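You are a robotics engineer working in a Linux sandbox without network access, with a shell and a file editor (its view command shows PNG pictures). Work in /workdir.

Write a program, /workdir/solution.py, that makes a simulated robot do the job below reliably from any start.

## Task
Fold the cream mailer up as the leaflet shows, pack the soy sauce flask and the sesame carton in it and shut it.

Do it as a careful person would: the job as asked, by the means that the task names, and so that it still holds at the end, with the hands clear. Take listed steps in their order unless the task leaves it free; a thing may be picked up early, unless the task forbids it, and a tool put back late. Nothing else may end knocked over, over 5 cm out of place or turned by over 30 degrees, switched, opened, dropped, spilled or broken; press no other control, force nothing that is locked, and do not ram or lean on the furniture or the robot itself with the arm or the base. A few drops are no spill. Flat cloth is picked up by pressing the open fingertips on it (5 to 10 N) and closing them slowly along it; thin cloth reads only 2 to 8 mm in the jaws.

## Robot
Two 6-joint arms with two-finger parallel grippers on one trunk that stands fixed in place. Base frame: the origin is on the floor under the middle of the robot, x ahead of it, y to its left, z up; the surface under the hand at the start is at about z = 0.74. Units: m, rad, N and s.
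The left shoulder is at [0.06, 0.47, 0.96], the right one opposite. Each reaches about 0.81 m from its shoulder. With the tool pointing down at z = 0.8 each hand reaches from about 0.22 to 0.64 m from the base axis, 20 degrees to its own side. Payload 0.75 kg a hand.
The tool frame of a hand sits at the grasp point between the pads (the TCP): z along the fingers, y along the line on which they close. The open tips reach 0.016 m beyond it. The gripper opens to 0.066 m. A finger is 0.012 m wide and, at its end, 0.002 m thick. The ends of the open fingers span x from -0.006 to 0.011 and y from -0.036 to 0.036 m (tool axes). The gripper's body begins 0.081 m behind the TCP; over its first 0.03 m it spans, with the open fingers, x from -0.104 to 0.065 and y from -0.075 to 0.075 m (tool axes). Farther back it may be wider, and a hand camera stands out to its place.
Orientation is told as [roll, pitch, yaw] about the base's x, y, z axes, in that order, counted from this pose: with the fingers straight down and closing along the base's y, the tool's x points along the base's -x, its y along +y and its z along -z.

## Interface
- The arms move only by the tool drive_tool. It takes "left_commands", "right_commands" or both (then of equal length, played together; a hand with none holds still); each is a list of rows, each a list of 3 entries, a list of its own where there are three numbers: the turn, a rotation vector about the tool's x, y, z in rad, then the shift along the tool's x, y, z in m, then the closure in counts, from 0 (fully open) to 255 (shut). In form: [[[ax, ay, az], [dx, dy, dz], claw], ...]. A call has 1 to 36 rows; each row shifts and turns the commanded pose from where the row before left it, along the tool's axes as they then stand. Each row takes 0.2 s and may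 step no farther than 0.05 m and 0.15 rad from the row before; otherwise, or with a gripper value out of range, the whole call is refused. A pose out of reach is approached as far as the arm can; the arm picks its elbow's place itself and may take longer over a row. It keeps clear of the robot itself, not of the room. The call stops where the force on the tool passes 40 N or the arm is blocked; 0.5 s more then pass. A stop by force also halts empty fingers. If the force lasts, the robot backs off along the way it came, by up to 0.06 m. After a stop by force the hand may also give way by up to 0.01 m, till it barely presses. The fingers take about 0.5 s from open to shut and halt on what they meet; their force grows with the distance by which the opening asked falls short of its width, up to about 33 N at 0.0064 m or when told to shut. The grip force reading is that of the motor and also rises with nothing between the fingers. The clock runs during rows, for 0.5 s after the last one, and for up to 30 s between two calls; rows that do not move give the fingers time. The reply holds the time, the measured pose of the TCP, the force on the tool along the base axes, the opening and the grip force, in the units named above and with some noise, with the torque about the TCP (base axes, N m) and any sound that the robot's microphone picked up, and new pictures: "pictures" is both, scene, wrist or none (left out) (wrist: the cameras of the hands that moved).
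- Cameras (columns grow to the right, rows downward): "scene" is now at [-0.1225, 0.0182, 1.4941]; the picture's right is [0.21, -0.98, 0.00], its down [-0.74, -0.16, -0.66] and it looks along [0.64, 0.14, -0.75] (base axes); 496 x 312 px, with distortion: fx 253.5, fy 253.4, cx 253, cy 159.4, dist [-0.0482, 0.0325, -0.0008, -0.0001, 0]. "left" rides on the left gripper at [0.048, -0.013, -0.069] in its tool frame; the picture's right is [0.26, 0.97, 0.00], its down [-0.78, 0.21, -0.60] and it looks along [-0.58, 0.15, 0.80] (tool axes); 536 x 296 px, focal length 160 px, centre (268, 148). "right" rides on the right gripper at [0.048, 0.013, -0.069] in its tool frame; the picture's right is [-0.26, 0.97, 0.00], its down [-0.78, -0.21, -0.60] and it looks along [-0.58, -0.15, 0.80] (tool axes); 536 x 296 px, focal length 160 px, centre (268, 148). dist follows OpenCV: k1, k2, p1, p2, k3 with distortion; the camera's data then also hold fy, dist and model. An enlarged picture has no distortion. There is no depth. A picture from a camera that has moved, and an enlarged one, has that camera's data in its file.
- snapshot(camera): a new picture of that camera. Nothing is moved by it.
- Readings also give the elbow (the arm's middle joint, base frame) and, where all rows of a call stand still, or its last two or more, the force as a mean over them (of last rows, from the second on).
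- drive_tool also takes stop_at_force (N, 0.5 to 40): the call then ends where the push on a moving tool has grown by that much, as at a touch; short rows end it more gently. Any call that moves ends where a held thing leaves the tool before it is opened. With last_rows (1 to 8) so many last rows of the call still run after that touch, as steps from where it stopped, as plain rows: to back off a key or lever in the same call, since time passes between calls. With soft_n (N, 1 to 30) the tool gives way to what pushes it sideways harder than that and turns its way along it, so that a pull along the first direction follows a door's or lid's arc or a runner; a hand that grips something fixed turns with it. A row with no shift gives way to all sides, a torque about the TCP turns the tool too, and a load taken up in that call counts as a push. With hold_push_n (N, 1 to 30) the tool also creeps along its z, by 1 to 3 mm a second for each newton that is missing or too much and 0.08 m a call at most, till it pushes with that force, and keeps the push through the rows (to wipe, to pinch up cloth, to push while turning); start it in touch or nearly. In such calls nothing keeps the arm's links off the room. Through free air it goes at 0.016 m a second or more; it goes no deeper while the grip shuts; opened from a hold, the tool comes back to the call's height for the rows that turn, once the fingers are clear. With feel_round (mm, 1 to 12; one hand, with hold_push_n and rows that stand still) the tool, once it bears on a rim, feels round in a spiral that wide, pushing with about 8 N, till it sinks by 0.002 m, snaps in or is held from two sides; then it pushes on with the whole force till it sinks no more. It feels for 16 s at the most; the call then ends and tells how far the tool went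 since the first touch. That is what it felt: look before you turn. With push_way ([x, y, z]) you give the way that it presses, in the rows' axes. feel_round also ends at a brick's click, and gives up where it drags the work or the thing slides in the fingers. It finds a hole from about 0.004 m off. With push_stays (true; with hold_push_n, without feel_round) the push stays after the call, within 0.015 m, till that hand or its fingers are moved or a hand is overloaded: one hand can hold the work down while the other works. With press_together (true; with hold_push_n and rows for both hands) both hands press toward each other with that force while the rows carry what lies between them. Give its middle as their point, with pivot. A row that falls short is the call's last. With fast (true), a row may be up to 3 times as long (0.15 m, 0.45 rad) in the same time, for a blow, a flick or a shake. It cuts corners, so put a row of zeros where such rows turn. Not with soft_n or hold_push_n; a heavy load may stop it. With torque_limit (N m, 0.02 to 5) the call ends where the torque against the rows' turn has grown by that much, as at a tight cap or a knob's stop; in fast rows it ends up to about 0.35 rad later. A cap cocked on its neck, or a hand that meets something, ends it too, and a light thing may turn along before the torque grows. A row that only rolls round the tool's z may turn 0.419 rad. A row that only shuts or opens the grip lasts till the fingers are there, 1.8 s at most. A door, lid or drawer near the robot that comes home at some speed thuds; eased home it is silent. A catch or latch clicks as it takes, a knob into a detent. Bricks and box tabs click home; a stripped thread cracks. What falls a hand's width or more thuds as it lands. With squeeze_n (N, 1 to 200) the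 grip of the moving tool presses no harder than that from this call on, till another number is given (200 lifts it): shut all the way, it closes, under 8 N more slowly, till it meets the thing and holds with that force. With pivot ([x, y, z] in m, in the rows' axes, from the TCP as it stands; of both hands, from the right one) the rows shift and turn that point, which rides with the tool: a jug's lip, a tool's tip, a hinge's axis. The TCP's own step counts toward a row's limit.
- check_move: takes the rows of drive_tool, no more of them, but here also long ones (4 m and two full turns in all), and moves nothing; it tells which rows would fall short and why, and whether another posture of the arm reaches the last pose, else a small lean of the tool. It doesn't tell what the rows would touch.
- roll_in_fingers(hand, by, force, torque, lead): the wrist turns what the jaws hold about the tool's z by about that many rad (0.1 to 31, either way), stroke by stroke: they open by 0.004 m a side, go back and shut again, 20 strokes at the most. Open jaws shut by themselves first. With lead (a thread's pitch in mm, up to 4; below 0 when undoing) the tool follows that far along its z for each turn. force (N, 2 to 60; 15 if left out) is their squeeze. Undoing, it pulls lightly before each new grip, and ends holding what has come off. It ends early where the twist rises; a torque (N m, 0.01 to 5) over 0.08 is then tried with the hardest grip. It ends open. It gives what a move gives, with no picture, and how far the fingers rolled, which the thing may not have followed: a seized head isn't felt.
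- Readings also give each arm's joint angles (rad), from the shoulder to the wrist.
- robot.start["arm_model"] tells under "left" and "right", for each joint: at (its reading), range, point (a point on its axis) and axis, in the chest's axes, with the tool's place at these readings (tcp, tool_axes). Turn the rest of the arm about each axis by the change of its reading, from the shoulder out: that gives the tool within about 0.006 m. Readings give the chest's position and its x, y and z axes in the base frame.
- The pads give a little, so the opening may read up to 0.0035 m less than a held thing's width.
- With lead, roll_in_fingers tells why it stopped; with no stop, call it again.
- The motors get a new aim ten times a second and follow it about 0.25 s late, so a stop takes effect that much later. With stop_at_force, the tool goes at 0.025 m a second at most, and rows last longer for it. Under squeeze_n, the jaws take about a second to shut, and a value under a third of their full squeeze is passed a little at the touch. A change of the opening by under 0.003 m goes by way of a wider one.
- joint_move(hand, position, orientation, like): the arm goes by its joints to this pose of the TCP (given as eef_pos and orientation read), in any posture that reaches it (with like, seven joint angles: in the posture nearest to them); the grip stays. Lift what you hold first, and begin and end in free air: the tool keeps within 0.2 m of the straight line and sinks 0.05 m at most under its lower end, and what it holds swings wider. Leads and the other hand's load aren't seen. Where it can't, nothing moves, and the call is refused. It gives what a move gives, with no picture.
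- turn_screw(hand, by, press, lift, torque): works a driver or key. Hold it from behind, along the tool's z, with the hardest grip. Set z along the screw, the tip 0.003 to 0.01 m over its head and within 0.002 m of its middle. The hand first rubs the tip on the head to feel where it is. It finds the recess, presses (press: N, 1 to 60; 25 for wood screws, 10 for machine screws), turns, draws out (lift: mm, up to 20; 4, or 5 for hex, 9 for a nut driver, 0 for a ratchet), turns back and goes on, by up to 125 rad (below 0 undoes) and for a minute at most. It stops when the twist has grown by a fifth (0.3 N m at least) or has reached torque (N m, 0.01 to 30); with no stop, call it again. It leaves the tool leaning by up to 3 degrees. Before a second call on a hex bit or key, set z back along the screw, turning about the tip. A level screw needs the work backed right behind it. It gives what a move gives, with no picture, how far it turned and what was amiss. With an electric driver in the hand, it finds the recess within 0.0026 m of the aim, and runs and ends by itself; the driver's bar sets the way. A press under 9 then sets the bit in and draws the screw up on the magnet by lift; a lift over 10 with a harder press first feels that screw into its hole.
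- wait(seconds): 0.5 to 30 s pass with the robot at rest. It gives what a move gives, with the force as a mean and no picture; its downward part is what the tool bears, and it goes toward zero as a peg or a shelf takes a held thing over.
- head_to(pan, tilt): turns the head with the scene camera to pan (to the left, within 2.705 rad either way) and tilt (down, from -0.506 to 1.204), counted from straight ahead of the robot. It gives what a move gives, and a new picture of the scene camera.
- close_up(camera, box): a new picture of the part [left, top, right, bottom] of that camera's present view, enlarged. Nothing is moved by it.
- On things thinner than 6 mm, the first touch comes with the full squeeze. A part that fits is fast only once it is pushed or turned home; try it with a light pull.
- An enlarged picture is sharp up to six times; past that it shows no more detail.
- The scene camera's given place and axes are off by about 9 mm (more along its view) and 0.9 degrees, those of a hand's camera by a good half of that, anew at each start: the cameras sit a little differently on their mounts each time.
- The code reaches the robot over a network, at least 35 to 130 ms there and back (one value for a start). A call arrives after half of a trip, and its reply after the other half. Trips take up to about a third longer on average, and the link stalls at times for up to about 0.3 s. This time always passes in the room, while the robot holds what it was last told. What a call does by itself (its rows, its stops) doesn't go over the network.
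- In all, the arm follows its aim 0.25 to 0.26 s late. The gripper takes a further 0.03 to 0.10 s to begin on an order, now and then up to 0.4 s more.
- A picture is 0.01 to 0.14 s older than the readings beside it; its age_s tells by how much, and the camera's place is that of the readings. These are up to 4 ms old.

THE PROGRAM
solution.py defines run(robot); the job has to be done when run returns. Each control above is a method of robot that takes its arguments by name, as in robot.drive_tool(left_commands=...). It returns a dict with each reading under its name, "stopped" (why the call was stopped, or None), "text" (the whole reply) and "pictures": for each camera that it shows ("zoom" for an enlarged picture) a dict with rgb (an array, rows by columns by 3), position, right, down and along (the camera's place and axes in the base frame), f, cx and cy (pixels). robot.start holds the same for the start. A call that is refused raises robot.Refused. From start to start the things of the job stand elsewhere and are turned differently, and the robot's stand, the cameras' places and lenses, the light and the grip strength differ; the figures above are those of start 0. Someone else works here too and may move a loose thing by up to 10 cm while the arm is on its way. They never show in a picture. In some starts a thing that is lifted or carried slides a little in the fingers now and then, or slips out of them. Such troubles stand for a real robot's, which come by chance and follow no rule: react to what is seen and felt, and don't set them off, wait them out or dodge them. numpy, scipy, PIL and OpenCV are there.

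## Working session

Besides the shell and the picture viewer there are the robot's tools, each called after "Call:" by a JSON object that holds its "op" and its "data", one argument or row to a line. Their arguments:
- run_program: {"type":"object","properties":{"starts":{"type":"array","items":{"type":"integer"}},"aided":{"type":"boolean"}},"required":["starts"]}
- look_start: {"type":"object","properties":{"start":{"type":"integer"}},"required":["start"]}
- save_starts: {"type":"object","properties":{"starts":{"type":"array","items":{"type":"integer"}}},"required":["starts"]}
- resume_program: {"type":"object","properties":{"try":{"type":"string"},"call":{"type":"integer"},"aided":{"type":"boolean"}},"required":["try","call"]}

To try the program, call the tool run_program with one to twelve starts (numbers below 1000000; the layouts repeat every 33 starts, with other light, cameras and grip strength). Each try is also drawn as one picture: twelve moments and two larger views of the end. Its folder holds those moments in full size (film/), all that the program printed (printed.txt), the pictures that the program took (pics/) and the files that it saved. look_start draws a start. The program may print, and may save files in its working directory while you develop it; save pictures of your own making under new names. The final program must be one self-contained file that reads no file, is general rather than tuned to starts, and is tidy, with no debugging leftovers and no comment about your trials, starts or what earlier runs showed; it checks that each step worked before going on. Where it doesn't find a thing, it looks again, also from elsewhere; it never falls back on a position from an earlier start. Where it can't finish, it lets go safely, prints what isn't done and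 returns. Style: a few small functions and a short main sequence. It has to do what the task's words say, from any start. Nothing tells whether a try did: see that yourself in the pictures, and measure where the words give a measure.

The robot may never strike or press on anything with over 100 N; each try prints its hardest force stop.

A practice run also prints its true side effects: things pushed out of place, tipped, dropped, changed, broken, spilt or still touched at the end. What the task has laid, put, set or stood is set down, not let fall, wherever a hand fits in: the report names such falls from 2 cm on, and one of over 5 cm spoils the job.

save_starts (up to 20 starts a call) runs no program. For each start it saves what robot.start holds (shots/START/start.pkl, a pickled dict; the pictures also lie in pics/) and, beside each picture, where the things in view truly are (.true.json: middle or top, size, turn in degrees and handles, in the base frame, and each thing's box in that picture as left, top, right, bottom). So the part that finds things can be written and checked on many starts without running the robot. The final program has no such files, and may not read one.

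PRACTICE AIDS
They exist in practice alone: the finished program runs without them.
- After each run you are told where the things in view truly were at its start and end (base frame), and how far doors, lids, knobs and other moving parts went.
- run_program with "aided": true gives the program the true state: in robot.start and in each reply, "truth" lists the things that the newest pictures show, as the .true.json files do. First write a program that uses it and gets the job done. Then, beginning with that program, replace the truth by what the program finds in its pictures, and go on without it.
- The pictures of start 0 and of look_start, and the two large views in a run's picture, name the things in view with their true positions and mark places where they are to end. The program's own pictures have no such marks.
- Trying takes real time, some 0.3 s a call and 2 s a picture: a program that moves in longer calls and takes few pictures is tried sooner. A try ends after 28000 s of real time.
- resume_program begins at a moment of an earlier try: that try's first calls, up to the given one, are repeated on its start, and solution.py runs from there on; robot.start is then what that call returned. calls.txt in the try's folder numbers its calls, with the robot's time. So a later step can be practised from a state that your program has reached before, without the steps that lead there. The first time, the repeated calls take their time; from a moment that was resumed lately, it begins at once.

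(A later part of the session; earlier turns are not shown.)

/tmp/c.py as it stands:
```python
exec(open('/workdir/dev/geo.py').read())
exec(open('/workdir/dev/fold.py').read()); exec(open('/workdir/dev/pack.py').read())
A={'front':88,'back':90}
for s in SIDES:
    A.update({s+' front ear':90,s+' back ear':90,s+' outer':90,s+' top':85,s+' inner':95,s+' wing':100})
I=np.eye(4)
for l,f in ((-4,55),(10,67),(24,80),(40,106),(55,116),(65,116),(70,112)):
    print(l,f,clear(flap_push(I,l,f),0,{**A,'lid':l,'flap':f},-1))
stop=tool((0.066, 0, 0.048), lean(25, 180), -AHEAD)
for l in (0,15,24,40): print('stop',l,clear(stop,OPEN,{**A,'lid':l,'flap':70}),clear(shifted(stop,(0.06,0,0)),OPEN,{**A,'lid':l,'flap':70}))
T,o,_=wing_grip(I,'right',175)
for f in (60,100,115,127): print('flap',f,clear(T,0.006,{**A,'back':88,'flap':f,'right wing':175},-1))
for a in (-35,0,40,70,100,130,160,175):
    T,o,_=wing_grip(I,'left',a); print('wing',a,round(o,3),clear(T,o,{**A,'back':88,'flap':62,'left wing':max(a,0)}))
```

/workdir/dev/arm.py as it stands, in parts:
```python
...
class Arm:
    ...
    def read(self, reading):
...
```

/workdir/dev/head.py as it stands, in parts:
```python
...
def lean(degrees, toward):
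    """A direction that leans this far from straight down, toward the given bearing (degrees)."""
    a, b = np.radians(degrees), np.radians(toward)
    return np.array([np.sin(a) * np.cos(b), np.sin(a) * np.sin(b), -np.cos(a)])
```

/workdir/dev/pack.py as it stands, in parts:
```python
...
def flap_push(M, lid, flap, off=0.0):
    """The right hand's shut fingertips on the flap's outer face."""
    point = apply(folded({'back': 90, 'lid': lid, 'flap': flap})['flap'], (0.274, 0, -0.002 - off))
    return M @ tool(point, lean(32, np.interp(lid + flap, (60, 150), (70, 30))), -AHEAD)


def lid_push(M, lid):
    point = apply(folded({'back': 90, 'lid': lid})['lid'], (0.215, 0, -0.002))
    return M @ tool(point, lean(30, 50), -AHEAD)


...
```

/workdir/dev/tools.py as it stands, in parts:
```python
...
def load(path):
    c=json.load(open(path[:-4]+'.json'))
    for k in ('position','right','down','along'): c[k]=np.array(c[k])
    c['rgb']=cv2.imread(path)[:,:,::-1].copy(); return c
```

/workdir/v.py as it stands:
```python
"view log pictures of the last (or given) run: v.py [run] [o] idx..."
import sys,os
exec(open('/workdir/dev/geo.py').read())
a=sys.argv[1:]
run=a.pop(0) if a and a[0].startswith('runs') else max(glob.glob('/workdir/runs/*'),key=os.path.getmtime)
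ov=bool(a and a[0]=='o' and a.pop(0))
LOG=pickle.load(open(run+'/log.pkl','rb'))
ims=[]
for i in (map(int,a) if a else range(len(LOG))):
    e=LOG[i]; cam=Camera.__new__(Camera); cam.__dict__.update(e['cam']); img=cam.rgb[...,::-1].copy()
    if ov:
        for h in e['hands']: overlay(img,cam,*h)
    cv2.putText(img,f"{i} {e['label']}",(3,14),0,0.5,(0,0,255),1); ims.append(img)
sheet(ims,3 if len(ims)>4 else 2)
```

```bash
cd /workdir && python3 - <<'EOF'
s=open('dev/pack.py').read()
s=s.replace("lean(32, np.interp(lid + flap, (60, 150), (70, 30)))","lean(np.interp(lid + flap, (60, 130), (48, 32)), np.interp(lid + flap, (60, 150), (65, 30)))").replace("(0.274, 0, -0.002 - off)","(0.274, -0.015, -0.004 - off)").replace("(0.215, 0, -0.002)","(0.215, -0.015, -0.002)")
open('dev/pack.py','w').write(s)
EOF
./build.sh fold.py pack.py dbg.py state_044.py e20.py; python3 dev/dry.py | tail -18; python3 dev/dry.py | grep '!!'; python3 /tmp/c.py | head -7
```

```text
0.003
  130s wings [  7  11 142 -85  66 -29] [29 38 89 84 62 63]
  136s ready [-31  60  45 -18  92 -42] [53 38 60 31 37 39]
  137s begun [-31  60  45 -18  92 -42] [66 32 77 -4 32 70]
  139s backstop [-36  49  66 -19  81 -43] [66 32 77 -4 32 70]
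  140s tuck 35 97 [-36  49  66 -19  81 -43] [ 69  36  73 -13  40  76]
[ 1.5 -1.8  0.5] [-0.5 -0.6  0.2]
  141s tuck 50 118 [-36  49  66 -19  81 -43] [ 71  39  74 -21  39  83]
[ 1.5 -1.8  0.5] [-0.5 -0.6  0.2]
  142s tuck 60 118 [-36  49  66 -19  81 -43] [ 72  40  76 -22  37  86]
[ 1.5 -1.8  0.5] [-0.5 -0.6  0.2]
  143s tuck 70 112 [-36  49  66 -19  81 -43] [ 72  41  77 -25  34  89]
[ 1.5 -1.8  0.5] [-0.5 -0.6  0.2]
  144s off [-36  49  66 -19  81 -43] [ 74  34  77 -22  42  86]
  147s pressed [-36  49  66 -19  81 -43] [66 43 75 -1 31 66]
  158s shut [-19  31  79 -14  90 -29] [ 53   2 115  11  31  44]
  168s shut [-19  31  79 -14  90 -29] [ 53   2 115  11  31  44]
time 167.79999999999998
!! fast joint open right [24. 26. 95. -1. 84. -3.]
!! fast joint packed right [24. 26. 95. -1. 84. -3.]
-4 55 {'f+/flap': 0, 'f-/flap': -3}
10 67 {'f+/flap': 2, 'f-/flap': 0}
24 80 {'f+/flap': 3, 'f-/flap': 2}
40 106 {'f+/flap': 1, 'f-/flap': 1}
55 116 {'f+/flap': 0, 'f-/flap': -1}
65 116 {'f+/lid': 5, 'f+/flap': 0, 'f-/lid': 6, 'f-/flap': -1}
70 112 {'f+/front': 2, 'f+/lid': 5, 'f+/flap': 0, 'f-/front': 2, 'f-/lid': 5, 'f-/flap': -1}
```

Call:
{"op": "resume_program", "data": {
  "try": "044_start1",
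  "call": 140,
  "aided": true
}}

```text
start 1: the program ran to its end; ended at 449 s after 122 calls; force stops 0; side effects: none; picture: runs/052_start1/film.png
truly, at the start (base frame, m): cream mailer middle [0.362, 0.128, 0.741], turned -91.0 degrees; soy sauce flask middle [0.405, -0.341, 0.759], turned 124.0 degrees; cream mailer inside top [0.366, 0.128, 0.743], turned -91.0 degrees; sesame carton middle [0.357, -0.268, 0.758], turned 117.0 degrees; cream mailer front wall middle [0.269, 0.129, 0.741], turned to 0.0 degrees (shut 90.0, open 0.0); cream mailer right outer wall middle [0.36, -0.004, 0.741], turned to -0.0 degrees (shut 90.0, open 0.0); cream mailer back wall middle [0.454, 0.127, 0.741], turned to -0.0 degrees (shut 90.0, open 0.0); cream mailer right front ear middle [0.269, 0.008, 0.741], turned to -0.0 degrees (shut 90.0, open 0.0); cream mailer right wall top middle [0.36, -0.041, 0.741], turned to 0.0 degrees (shut 90.0, open 0.0); cream mailer right back ear middle [0.452, 0.006, 0.741], turned to 0.0 degrees (shut 90.0, open 0.0); cream mailer left outer wall middle [0.363, 0.26, 0.741], turned to -0.0 degrees (shut 90.0, open 0.0); cream mailer left front ear middle [0.272, 0.25, 0.741], turned to -0.0 degrees (shut 90.0, open 0.0); yellow board middle [0.384, -0.304, 0.744], turned 121.0 degrees; cream mailer left back ear middle [0.454, 0.249, 0.741], turned to 0.0 degrees (shut 90.0, open 0.0); cream mailer right inner wall middle [0.36, -0.077, 0.741], turned to 0.0 degrees (shut 90.0, open 0.0); cream mailer left wall top middle [0.363, 0.297, 0.741], turned to 0.0 degrees (shut 90.0, open 0.0)
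truly, at the end (base frame, m): cream mailer middle [0.272, 0.116, 0.741], turned -85.0 degrees; soy sauce flask middle [0.269, 0.12, 0.754], turned 3.0 degrees; cream mailer inside top [0.276, 0.117, 0.743], turned -85.0 degrees; sesame carton middle [0.273, 0.121, 0.775], turned 4.0 degrees; cream mailer left lid wing middle [0.325, 0.233, 0.866], turned to 1.4 degrees (shut 90.0, open 0.0); cream mailer right lid wing middle [0.34, 0.01, 0.866], turned to 9.0 degrees (shut 90.0, open 0.0); cream mailer lid middle [0.335, 0.121, 0.866], turned to 1.2 degrees (shut 90.0, open 0.0); cream mailer left back ear middle [0.298, 0.214, 0.775], turned to 89.5 degrees (shut 90.0, open 0.0); cream mailer left wall top middle [0.264, 0.211, 0.809], turned to 82.5 degrees (shut 90.0, open 0.0); cream mailer tuck flap middle [0.31, 0.119, 0.938], turned to 61.3 degrees (shut 90.0, open 0.0); cream mailer right wall top middle [0.28, 0.021, 0.809], turned to 83.7 degrees (shut 90.0, open 0.0); cream mailer left outer wall middle [0.264, 0.215, 0.775], turned to 89.6 degrees (shut 90.0, open 0.0); cream mailer left inner wall middle [0.265, 0.207, 0.776], turned to 96.8 degrees (shut 90.0, open 0.0); cream mailer right front ear middle [0.244, 0.019, 0.776], turned to 89.5 degrees (shut 90.0, open 0.0); cream mailer back wall middle [0.332, 0.121, 0.775], turned to 87.6 degrees (shut 90.0, open 0.0); cream mailer right outer wall middle [0.28, 0.018, 0.775], turned to 89.6 degrees (shut 90.0, open 0.0)
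truly, parts that move: cream mailer front wall turns from 90 (shut) to 0 (open) degrees: 0 at the start, 0 to 87 on the way, 85 at the end; cream mailer right outer wall turns from 90 (shut) to 0 (open) degrees: -0 at the start, -0.6 to 90.3 on the way, 89.6 at the end; cream mailer back wall turns from 90 (shut) to 0 (open) degrees: -0 at the start, -0 to 87.6 on the way, 87.6 at the end; cream mailer right front ear turns from 90 (shut) to 0 (open) degrees: -0 at the start, -6.8 to 146.9 on the way, 89.5 at the end; cream mailer right wall top turns from 90 (shut) to 0 (open) degrees: 0 at the start, 0 to 98.6 on the way, 83.7 at the end; cream mailer right back ear turns from 90 (shut) to 0 (open) degrees: 0 at the start, -10.5 to 144.3 on the way, 89.5 at the end; cream mailer left outer wall turns from 90 (shut) to 0 (open) degrees: -0 at the start, -0 to 90.3 on the way, 89.6 at the end; cream mailer left front ear turns from 90 (shut) to 0 (open) degrees: -0 at the start, -0 to 90 on the way, 89.5 at the end
 -47 135]
40 wing 145 |  @311,120,741 19/0 Rwing=9 tuck flap=61 Rtop=84 Rbe=90 Ltop=82 back=86 Lbe=90 Rinner=96 Router=90 Linner=97 | L [ 55  59 134] R [ 77 -47 135]
41 wing 175 |  @313,115,741 17/0 Rwing=8 tuck flap=61 Rtop=84 Rbe=90 back=86 Lbe=90 Ltop=82 Rinner=96 Router=90 Linner=97 | L [ 63  54 134] R [ 79 -48 135]
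42 squeezed |  @313,115,741 17/0 Rwing=8 tuck flap=61 Rtop=84 Rbe=90 back=86 Lbe=90 Ltop=82 Rinner=96 Router=90 Linner=97 | L [ 64  54 134] R [ 79 -48 135]
0.0
43 wings |  @281,116,741 5/0 Rwing=9 Rtop=84 Rbe=90 Ltop=82 Lbe=90 Router=90 Rinner=96 Louter=90 tuck flap=60 Linner=97 | L [ 51 176 156] R [  51 -177  155]
STATE wings.pkl t 408.7
44 ready |  @281,116,741 5/0 tuck flap=60 back=88 Rbe=90 Rwing=9 Lbe=90 Rinner=96 Rtop=84 Linner=97 Ltop=82 Router=90 | L [125  -1  49] R [ 64 -15 224]
45 begun |  @281,116,741 5/0 back=88 tuck flap=61 Rbe=90 Rtop=84 Rwing=9 Lbe=90 front=85 Rinner=96 Linner=97 Rfe=90 | L [126  -2  48] R [-23 -14 171]
46 backstop |  @272,116,741 5/0 back=88 tuck flap=61 Lbe=90 Rbe=90 Linner=97 Ltop=82 Rinner=96 Rtop=84 Louter=90 Rwing=9 | L [66  3 46] R [-22 -14 171]
47 tuck 35 97 |  @272,116,742 5/0 back=88 tuck flap=61 Lbe=90 Rbe=90 Rtop=84 Linner=97 Ltop=82 Rinner=96 front=85 Louter=90 | L [66  3 46] R [-37 -15 144]
[ 7.1 -5.1 -3.4] [-1.  -8.2 -0.3]
48 tuck 50 118 |  @272,116,742 5/0 back=88 front=85 Rtop=84 tuck flap=61 Lbe=90 Rbe=90 Rfe=90 Rinner=96 Linner=97 Router=90 Ltop=82 | L [66  3 46] R [-40 -15 111]
[ 6.1 -3.9 -3. ] [0.2 1.1 2.8]
49 tuck 60 118 |  @272,116,742 5/0 back=88 front=85 Rtop=84 Rfe=90 Lbe=90 Rinner=96 Rbe=90 Router=90 tuck flap=61 Linner=97 Ltop=82 | L [66  3 46] R [-46 -16  93]
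[ 4.7 -3.4 -2.7] [0.3 1.7 1.7]
50 tuck 70 112 |  @272,116,742 5/0 back=88 front=85 Rfe=90 Rtop=84 Rinner=96 Router=90 Lbe=90 Rbe=90 Linner=97 Ltop=82 Louter=90 | L [66  3 46] R [-54 -15  75]
[ 5.3 -4.3 -3. ] [0.2 2.  1.7]
51 off |  @272,116,742 5/0 back=88 Lbe=90 Rbe=90 tuck flap=61 front=85 Linner=97 Ltop=82 Rinner=96 Rtop=84 Louter=90 | L [66  3 47] R [-70 -14 135]
52 pressed |  @272,116,741 5/0 back=88 front=85 Rtop=84 Rfe=90 Rinner=96 Router=90 Rbe=90 Lbe=90 Linner=97 Ltop=82 tuck flap=82 | L [66  3 47] R [-32 -18  64]
53 shut |  @272,116,741 5/0 Rwing=9 Lbe=90 Ltop=82 tuck flap=61 Rtop=84 Louter=90 Linner=97 Rfe=90 back=88 Router=90 | L [124 151 148] R [ -52 -212  190]
54 shut |  @272,116,741 5/0 Rwing=9 Lbe=90 Ltop=82 tuck flap=61 Rtop=84 Louter=90 Linner=97 Rfe=90 back=88 Router=90 | L [132 152 148] R [ -41 -213  190]
```

```bash
cd /workdir && cat > p.sh <<'EOF'
#!/bin/bash
r=${1:-$(ls -td runs/* | head -1)}
cut -c1-300 $r/printed.txt | sed -E -e 's/ (Lfe|Rfe|Lbe|Rbe|Louter|Router)=(89|90)//g' | awk '{ if ($0 ~ /^[0-9]+ [a-z0-9]/ && $0 ~ /\|/) printf "\n%s", $0; else printf "  >> %s", $0 }'; echo
EOF
chmod +x p.sh; ./p.sh | tail -n +9
```

```text
7 down |  @340,128,742 12/0 Linner=99 Rinner=9 Ltop=81 Rtop=10 Router=36 front=87 Rfe=87 back=86 | L [-20  96  26] R [ -25 -187   74]  >> [[ 1.     -0.0045  0.      0.0001]  >>  [ 0.0045  1.      0.     -0.0004]  >>  [ 0.      0.      1.      0.    ]  >>  [ 0.      0.      0.      1.    ]]  >> STATE down.pkl t 302.6  >> STOP stopped in row 15 (right hand): the held thing left the tool; the commanded pose is now the measured one
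8 145 |  @340,126,741 11/0 Linner=99 Rtop=99 Rinner=40 Ltop=81 front=87 | L [-20  94  25] R [-22 -86  41]
9 nearly |  @340,126,741 11/0 Rinner=75 Linner=99 Rtop=90 Ltop=82 front=87 | L [-19  93  25] R [-16 -92  29]  >> 0.0195 [ 6.  12.  -1.3]
10 closed |  @340,126,741 11/0 Rinner=75 Linner=99 Rtop=89 Ltop=82 front=87 | L [-19  93  25] R [-16 -92  29]  >> 0.0194 [ 5.3 11.   0.1]
11 dragged |  @341,126,741 11/0 Rinner=80 Linner=99 Rtop=85 Ltop=82 front=87 | L [-19  93  25] R [-16 -91  28]  >> 0.0192 [-2.3  0.4 30.5]
12 eased |  @341,126,741 11/0 Rinner=81 Linner=99 Rtop=84 Ltop=82 front=87 | L [-19  93  25] R [-16 -92  28]  >> 0.0188 [ -6.7 -10.8  19.4]  >> STOP stopped in row 1 (right hand): the held thing left the tool; the commanded pose is now the measured one  >> STOP stopped in row 1 (right hand): the held thing left the tool; the commanded pose is now the measured one
13 closed |  @343,126,742 12/0 Rinner=110 Linner=98 Rtop=69 Ltop=82 front=87 | L [-18  93  25] R [-11 -97  34]  >> 0.0096 [ 0.1 -3.9  0.6]
14 dragged |  @343,125,741 12/0 Linner=98 Rinner=97 Ltop=82 Rtop=84 front=87 | L [-18  92  25] R [-16 -98   5] heard: click, click  >> 0.0091 [3.  7.4 8.8]
15 eased |  @343,125,741 12/0 Linner=98 Rinner=96 Ltop=82 Rtop=84 front=87 | L [-18  92  25] R [ -16 -100    3]  >> 0.0123 [1.9 4.1 1.7]  >> STATE box.pkl t 323.4
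16 open |  @342,128,741 11/0 Ltop=82 Rtop=84 Linner=97 Rinner=96 | L [  9 285 157] R [ -83 -285  140]  >> STATE open.pkl t 327.4
17 around |  @342,128,741 11/0 Ltop=82 Linner=97 front=87 | L [ 688 -323  149] R [0 6 7]
18 lifted |  @342,128,741 11/0 Ltop=82 Linner=97 front=87 | L [ 688 -323  148] R [  0   5 107]  >> 0.0494
19 in |  @345,127,741 13/0 front=87 back=86 Rinner=96 Linner=97 Rtop=84 Ltop=82 | L [  1 287 156] R [ 1  3 21]  >> 0.0494
20 let go |  @344,126,741 13/0 front=85 back=86 Rinner=96 Linner=97 Rtop=84 Ltop=82 | L [  1 287 156] R [ 3  4 23]
21 packed |  @344,126,741 13/0 Rtop=84 Rinner=96 front=85 back=86 Ltop=82 | L [  1 287 156] R [ -15 -146  102]
22 around |  @344,126,741 13/0 Ltop=82 Linner=97 Rtop=84 | L [ 636 -246  148] R [0 6 8]
23 lifted |  @344,126,741 13/0 Ltop=82 Linner=97 Rtop=84 | L [ 636 -246  148] R [ -1   3 108]  >> 0.0502
24 in |  @345,126,741 13/0 back=86 front=85 Rinner=96 Rtop=84 Linner=97 Ltop=82 | L [  7 289 156] R [ 4  6 44]  >> 0.0502
25 let go |  @345,126,741 13/0 back=86 front=85 Rinner=96 Rtop=84 Linner=97 Ltop=82 | L [  7 289 156] R [ 4  6 44]
26 packed |  @345,126,741 13/0 Rtop=84 Rinner=96 front=85 back=86 Ltop=82 | L [  7 289 156] R [ -16 -147  102]  >> STATE packed.pkl t 361.2
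27 lid |  @344,126,742 14/0 Rtop=84 Ltop=82 Rinner=96 Linner=97 | L [ 65  63 131] R [ -18 -147  102]  >> 0.0018
28 held |  @344,126,742 14/0 Rtop=84 Ltop=82 Rinner=96 Linner=97 | L [ 65  63 131] R [ -18 -147  102]
29 wing 40 |  @340,127,741 11/0 Rwing=15 Ltop=82 Linner=97 Rtop=84 back=86 | L [ 65  61 131] R [  67 -127  136]
30 wing 100 |  @335,130,742 8/0 Rwing=23 Ltop=82 Linner=97 Rtop=84 back=86 | L [ 66  61 131] R [  69 -104  136]
31 wing 145 |  @335,133,741 7/0 Rwing=22 Ltop=82 Linner=97 Rtop=84 back=86 | L [ 66  62 131] R [ 71 -77 136]
32 wing 175 |  @335,132,741 8/0 Rwing=12 Ltop=82 Linner=97 Rtop=84 back=86 | L [ 66  62 131] R [ 73 -63 137]
33 squeezed |  @336,130,741 9/0 Rwing=11 Ltop=82 Linner=97 Rtop=84 back=86 | L [ 66  62 131] R [ 72 -61 137]  >> 0.0002
34 held |  @333,131,741 8/0 Rwing=10 Rtop=84 back=86 Ltop=82 Rinner=96 | L [ 67 171 151] R [ 65 -53 137]
35 flap pinched |  @332,132,741 7/0 Rwing=10 Rtop=84 back=86 Rinner=96 Ltop=82 | L [ 68  59 215] R [ 80 -52 137]  >> 0.0017
36 flap creased |  @344,132,741 7/0 Rwing=9 Lwing=-14 lid=11 tuck flap=120 Ltop=82 Rtop=84 back=86 Linner=97 Rinner=96 | L [ 38  59 163] R [ 79 -51 136]  >> 0.0017
37 flap |  @336,133,741 4/0 Rwing=9 tuck flap=61 Rtop=84 back=86 Rinner=96 Ltop=82 | L [ 33 160 197] R [ 78 -50 136]
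38 wing 40 |  @322,130,741 13/0 Rwing=9 tuck flap=61 Rtop=84 Ltop=82 back=86 Rinner=96 | L [ 59 119 136] R [ 77 -47 135]
39 wing 100 |  @310,123,741 19/0 Rwing=9 tuck flap=61 Rtop=84 Ltop=82 back=86 Rinner=96 Linner=97 | L [ 51  83 138] R [ 77 -47 135]
40 wing 145 |  @311,120,741 19/0 Rwing=9 tuck flap=61 Rtop=84 Ltop=82 back=86 Rinner=96 Linner=97 | L [ 55  59 134] R [ 77 -47 135]
41 wing 175 |  @313,115,741 17/0 Rwing=8 tuck flap=61 Rtop=84 back=86 Ltop=82 Rinner=96 Linner=97 | L [ 63  54 134] R [ 79 -48 135]
42 squeezed |  @313,115,741 17/0 Rwing=8 tuck flap=61 Rtop=84 back=86 Ltop=82 Rinner=96 Linner=97 | L [ 64  54 134] R [ 79 -48 135]  >> 0.0
43 wings |  @281,116,741 5/0 Rwing=9 Rtop=84 Ltop=82 Rinner=96 tuck flap=60 Linner=97 | L [ 51 176 156] R [  51 -177  155]  >> STATE wings.pkl t 408.7
44 ready |  @281,116,741 5/0 tuck flap=60 back=88 Rwing=9 Rinner=96 Rtop=84 Linner=97 Ltop=82 | L [125  -1  49] R [ 64 -15 224]
45 begun |  @281,116,741 5/0 back=88 tuck flap=61 Rtop=84 Rwing=9 front=85 Rinner=96 Linner=97 | L [126  -2  48] R [-23 -14 171]
46 backstop |  @272,116,741 5/0 back=88 tuck flap=61 Linner=97 Ltop=82 Rinner=96 Rtop=84 Rwing=9 | L [66  3 46] R [-22 -14 171]
47 tuck 35 97 |  @272,116,742 5/0 back=88 tuck flap=61 Rtop=84 Linner=97 Ltop=82 Rinner=96 front=85 | L [66  3 46] R [-37 -15 144]  >> [ 7.1 -5.1 -3.4] [-1.  -8.2 -0.3]
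48 tuck 50 118 |  @272,116,742 5/0 back=88 front=85 Rtop=84 tuck flap=61 Rinner=96 Linner=97 Ltop=82 | L [66  3 46] R [-40 -15 111]  >> [ 6.1 -3.9 -3. ] [0.2 1.1 2.8]
49 tuck 60 118 |  @272,116,742 5/0 back=88 front=85 Rtop=84 Rinner=96 tuck flap=61 Linner=97 Ltop=82 | L [66  3 46] R [-46 -16  93]  >> [ 4.7 -3.4 -2.7] [0.3 1.7 1.7]
50 tuck 70 112 |  @272,116,742 5/0 back=88 front=85 Rtop=84 Rinner=96 Linner=97 Ltop=82 | L [66  3 46] R [-54 -15  75]  >> [ 5.3 -4.3 -3. ] [0.2 2.  1.7]
51 off |  @272,116,742 5/0 back=88 tuck flap=61 front=85 Linner=97 Ltop=82 Rinner=96 Rtop=84 | L [66  3 47] R [-70 -14 135]
52 pressed |  @272,116,741 5/0 back=88 front=85 Rtop=84 Rinner=96 Linner=97 Ltop=82 tuck flap=82 | L [66  3 47] R [-32 -18  64]
53 shut |  @272,116,741 5/0 Rwing=9 Ltop=82 tuck flap=61 Rtop=84 Linner=97 back=88 | L [124 151 148] R [ -52 -212  190]
54 shut |  @272,116,741 5/0 Rwing=9 Ltop=82 tuck flap=61 Rtop=84 Linner=97 back=88 | L [132 152 148] R [ -41 -213  190]
```

```bash
cd /workdir && python3 v.py o 28 29 30 31 38 39 && python3 - <<'EOF'
import pickle,numpy as np
np.set_printoptions(precision=1,suppress=True,linewidth=200)
D=pickle.load(open('runs/052_start1/data.pkl','rb'))
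for i,d in enumerate(D[-66:-30]):
    print(i,d[0],np.degrees(d[2]),np.degrees(d[1]-d[2]),d[3],d[4])
EOF
```

```text
0 left [-21.8 -26.3 146.8   9.1  45.4 -39.6] [ 0.2 -0.5 -0.4  0.  -0.1 -0. ] [ 1.1  1.  -1.2] [-0.04, -0.02, -0.01]
1 right [32.1 37.9 95.6  5.5 71.4  8.3] [-0.2 -0.  -0.3  0.3  0.1 -0. ] [2.  1.4 2.2] [-0.13, 0.13, 0.03]
2 left [-21.8 -26.3 146.8   9.1  45.4 -39.6] [ 0.2 -0.5 -0.4  0.  -0.1 -0. ] [ 1.3 -1.4 -0.6] [-0.03, -0.03, 0.03]
3 right [31.8 27.  92.3  5.5 85.6  9.2] [ 0.1 -2.  -0.6 -0.2  0.2  0.3] [-0.4  0.2 -4.7] [0.15, -0.15, -0.03]
4 left [-21.8 -26.4 146.9   9.2  45.3 -39.6] [ 0.2 -0.4 -0.5 -0.   0.  -0.1] [ 1.1  0.2 -0.7] [-0.05, -0.02, -0.02]
5 right [ 59.6  58.1  48.8  21.8  47.8 130.6] [-0.1 -0.3 -0.9 -0.   0.1  0.2] [-2.7 -3.6  2.1] [-0.14, -0.03, 0.01]
6 left [-21.8 -26.4 146.9   9.2  45.4 -39.6] [ 0.2 -0.3 -0.5 -0.   0.  -0.1] [ 1.2 -0.6  0.1] [-0.02, -0.03, 0.01]
7 right [ 59.6  58.1  48.9  22.   47.5 130.6] [-0.1 -0.3 -1.  -0.2  0.3  0.3] [-3.5 -5.   2.2] [-0.03, -0.09, -0.03]
8 left [-21.8 -26.4 146.9   9.2  45.4 -39.6] [ 0.2 -0.3 -0.5 -0.   0.  -0.1] [ 0.5  0.4 -0.1] [-0.02, -0.01, -0.01]
9 right [ 48.4  29.9  90.6  31.3  40.1 110.7] [-0.  -2.   0.   0.2 -0.2 -0.2] [ 6.7  5.8 -2.5] [-0.09, 0.12, 0.06]
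10 left [ -11.8   29.   134.1 -112.9   71.9  -18.4] [ 0.1 -0.5 -0.5  0.2  0.2 -0.1] [-2.3  1.2  2.8] [-0.05, 0.0, 0.04]
11 right [ 48.4  29.7  90.8  31.3  39.9 110.8] [-0.  -1.9 -0.2  0.1 -0.1 -0.3] [ 4.   4.8 -2.3] [-0.05, 0.03, 0.05]
12 left [ -11.8   29.   134.1 -112.9   71.8  -18.4] [ 0.1 -0.5 -0.4  0.3  0.3 -0. ] [-2.3  0.3  2. ] [-0.01, 0.05, 0.09]
13 right [34.5 52.2 64.7 81.1 61.1 74.3] [-0.1 -0.3 -1.1  0.7 -0.2  0.2] [-7.4 -5.2  1.3] [-0.02, 0.01, 0.18]
14 left [ -12.    29.   134.  -112.6   71.9  -18.2] [ 0.3 -0.5 -0.4 -0.1  0.2 -0.3] [-3.   0.8  2.5] [0.06, -0.06, -0.12]
15 right [34.1 46.8 75.7 84.8 59.1 67.9] [ 1.2 -2.2  0.2  0.3  0.1 -0.1] [10.4  3.7 -3.1] [0.0, 0.08, 0.27]
16 left [ -11.8   29.1  134.  -112.4   72.   -18.2] [ 0.1 -0.5 -0.3 -0.2  0.1 -0.3] [-4.3  3.1  4.2] [0.03, 0.0, -0.38]
17 right [36.6 47.7 73.5 85.9 55.9 70. ] [ 2.7 -0.3 -1.2  0.3  0.1  0.6] [ -2.6 -10.    2.1] [0.03, 0.03, 0.22]
18 left [ -11.7   29.1  134.  -112.3   72.1  -17.9] [-0.1 -0.6 -0.3 -0.3 -0.  -0.6] [-2.6  3.3  2.3] [0.06, -0.05, -0.32]
19 right [39.2 50.2 68.2 84.6 54.4 73.8] [ 2.4 -0.2 -1.2  0.3  0.   0.3] [-4.  -9.1  2.3] [0.06, 0.08, 0.4]
20 left [ -11.7   29.1  133.9 -112.3   72.1  -18. ] [ 0.  -0.6 -0.3 -0.3 -0.  -0.5] [-2.5  2.9  2.8] [-0.06, -0.07, -0.31]
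21 right [40.3 52.3 63.8 83.3 54.4 76.8] [ 1.5 -0.1 -1.3  0.3  0.6 -0.1] [-5.9 -8.4  2.1] [0.03, 0.01, -0.11]
22 left [ -11.7   29.2  133.9 -112.4   72.1  -18.1] [ 0.  -0.6 -0.3 -0.3 -0.  -0.4] [-3.5  2.6  4.1] [0.08, 0.01, -0.3]
23 right [40.4 52.6 63.3 83.1 54.8 77.1] [ 1.4 -0.4 -0.7  0.4  0.1 -0.4] [-0.7 -4.7  2.5] [-0.02, 0.08, 0.13]
24 left [ 10.5  22.6 140.7 -91.   78.2 -19. ] [ 0.2 -1.4  0.1  0.4  0.7 -0.4] [ 3.7  0.  -5.1] [0.15, 0.0, 0.13]
25 right [41.3 52.6 63.2 83.1 54.8 77. ] [ 0.5 -0.4 -0.7  0.5  0.1 -0.3] [-2.8 -2.8  1.4] [-0.01, 0.01, 0.04]
26 left [ -10.5   20.8  131.6 -108.    79.8  -28.9] [-0.1 -0.4 -0.3 -0.4  0.   0.2] [-4.6  2.1  3.3] [0.1, 0.06, -0.03]
27 right [41.3 52.7 63.2 83.1 54.9 77. ] [ 0.5 -0.4 -0.6  0.5  0.1 -0.3] [-0.6 -2.2  2.4] [-0.09, 0.02, 0.12]
28 left [ -12.5   29.5  135.8 -110.7   83.6  113.4] [ 0.3 -0.3 -0.4 -0.2  0.1  1.2] [-3.5 -0.5  6.2] [0.36, 0.16, 0.09]
29 right [41.5 52.8 63.  83.  54.9 77. ] [ 0.4 -0.6 -0.4  0.6  0.1 -0.3] [-1.2 -1.8  1.3] [-0.03, 0.05, 0.04]
30 left [  8.9  19.9 142.4 -90.6  88.5  50.1] [ 0.1 -1.  -0.2  0.2  0.6  0.4] [ 4.2 -0.6 -3.7] [0.12, 0.04, 0.12]
31 right [41.6 52.7 63.2 83.1 54.8 76.8] [ 0.2 -0.5 -0.7  0.4  0.2 -0.1] [ 0.3 -2.1  0.8] [-0.01, 0.01, 0.02]
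32 left [ -2.4  24.3 123.8 -84.3  66.2 -34.8] [-0.2 -0.3 -0.1 -1.2 -0.2  1. ] [-4.2  0.7  2.4] [-0.11, 0.03, -0.16]
33 right [41.6 52.8 63.2 83.2 54.8 76.8] [ 0.2 -0.6 -0.7  0.4  0.2 -0.1] [-1.1 -1.5  2.1] [-0.03, 0.0, 0.03]
34 left [ -2.3  20.4 131.4 -86.5  65.5 -30.5] [-0.3 -1.3  0.1 -0.4  0.2  0.3] [ 3.7  1.  -4. ] [-0.17, 0.01, -0.09]
35 right [41.7 52.8 63.2 83.2 54.8 76.8] [ 0.2 -0.6 -0.6  0.4  0.1 -0.1] [-0.9 -1.3  0.1] [-0.02, 0.02, 0.0]
```

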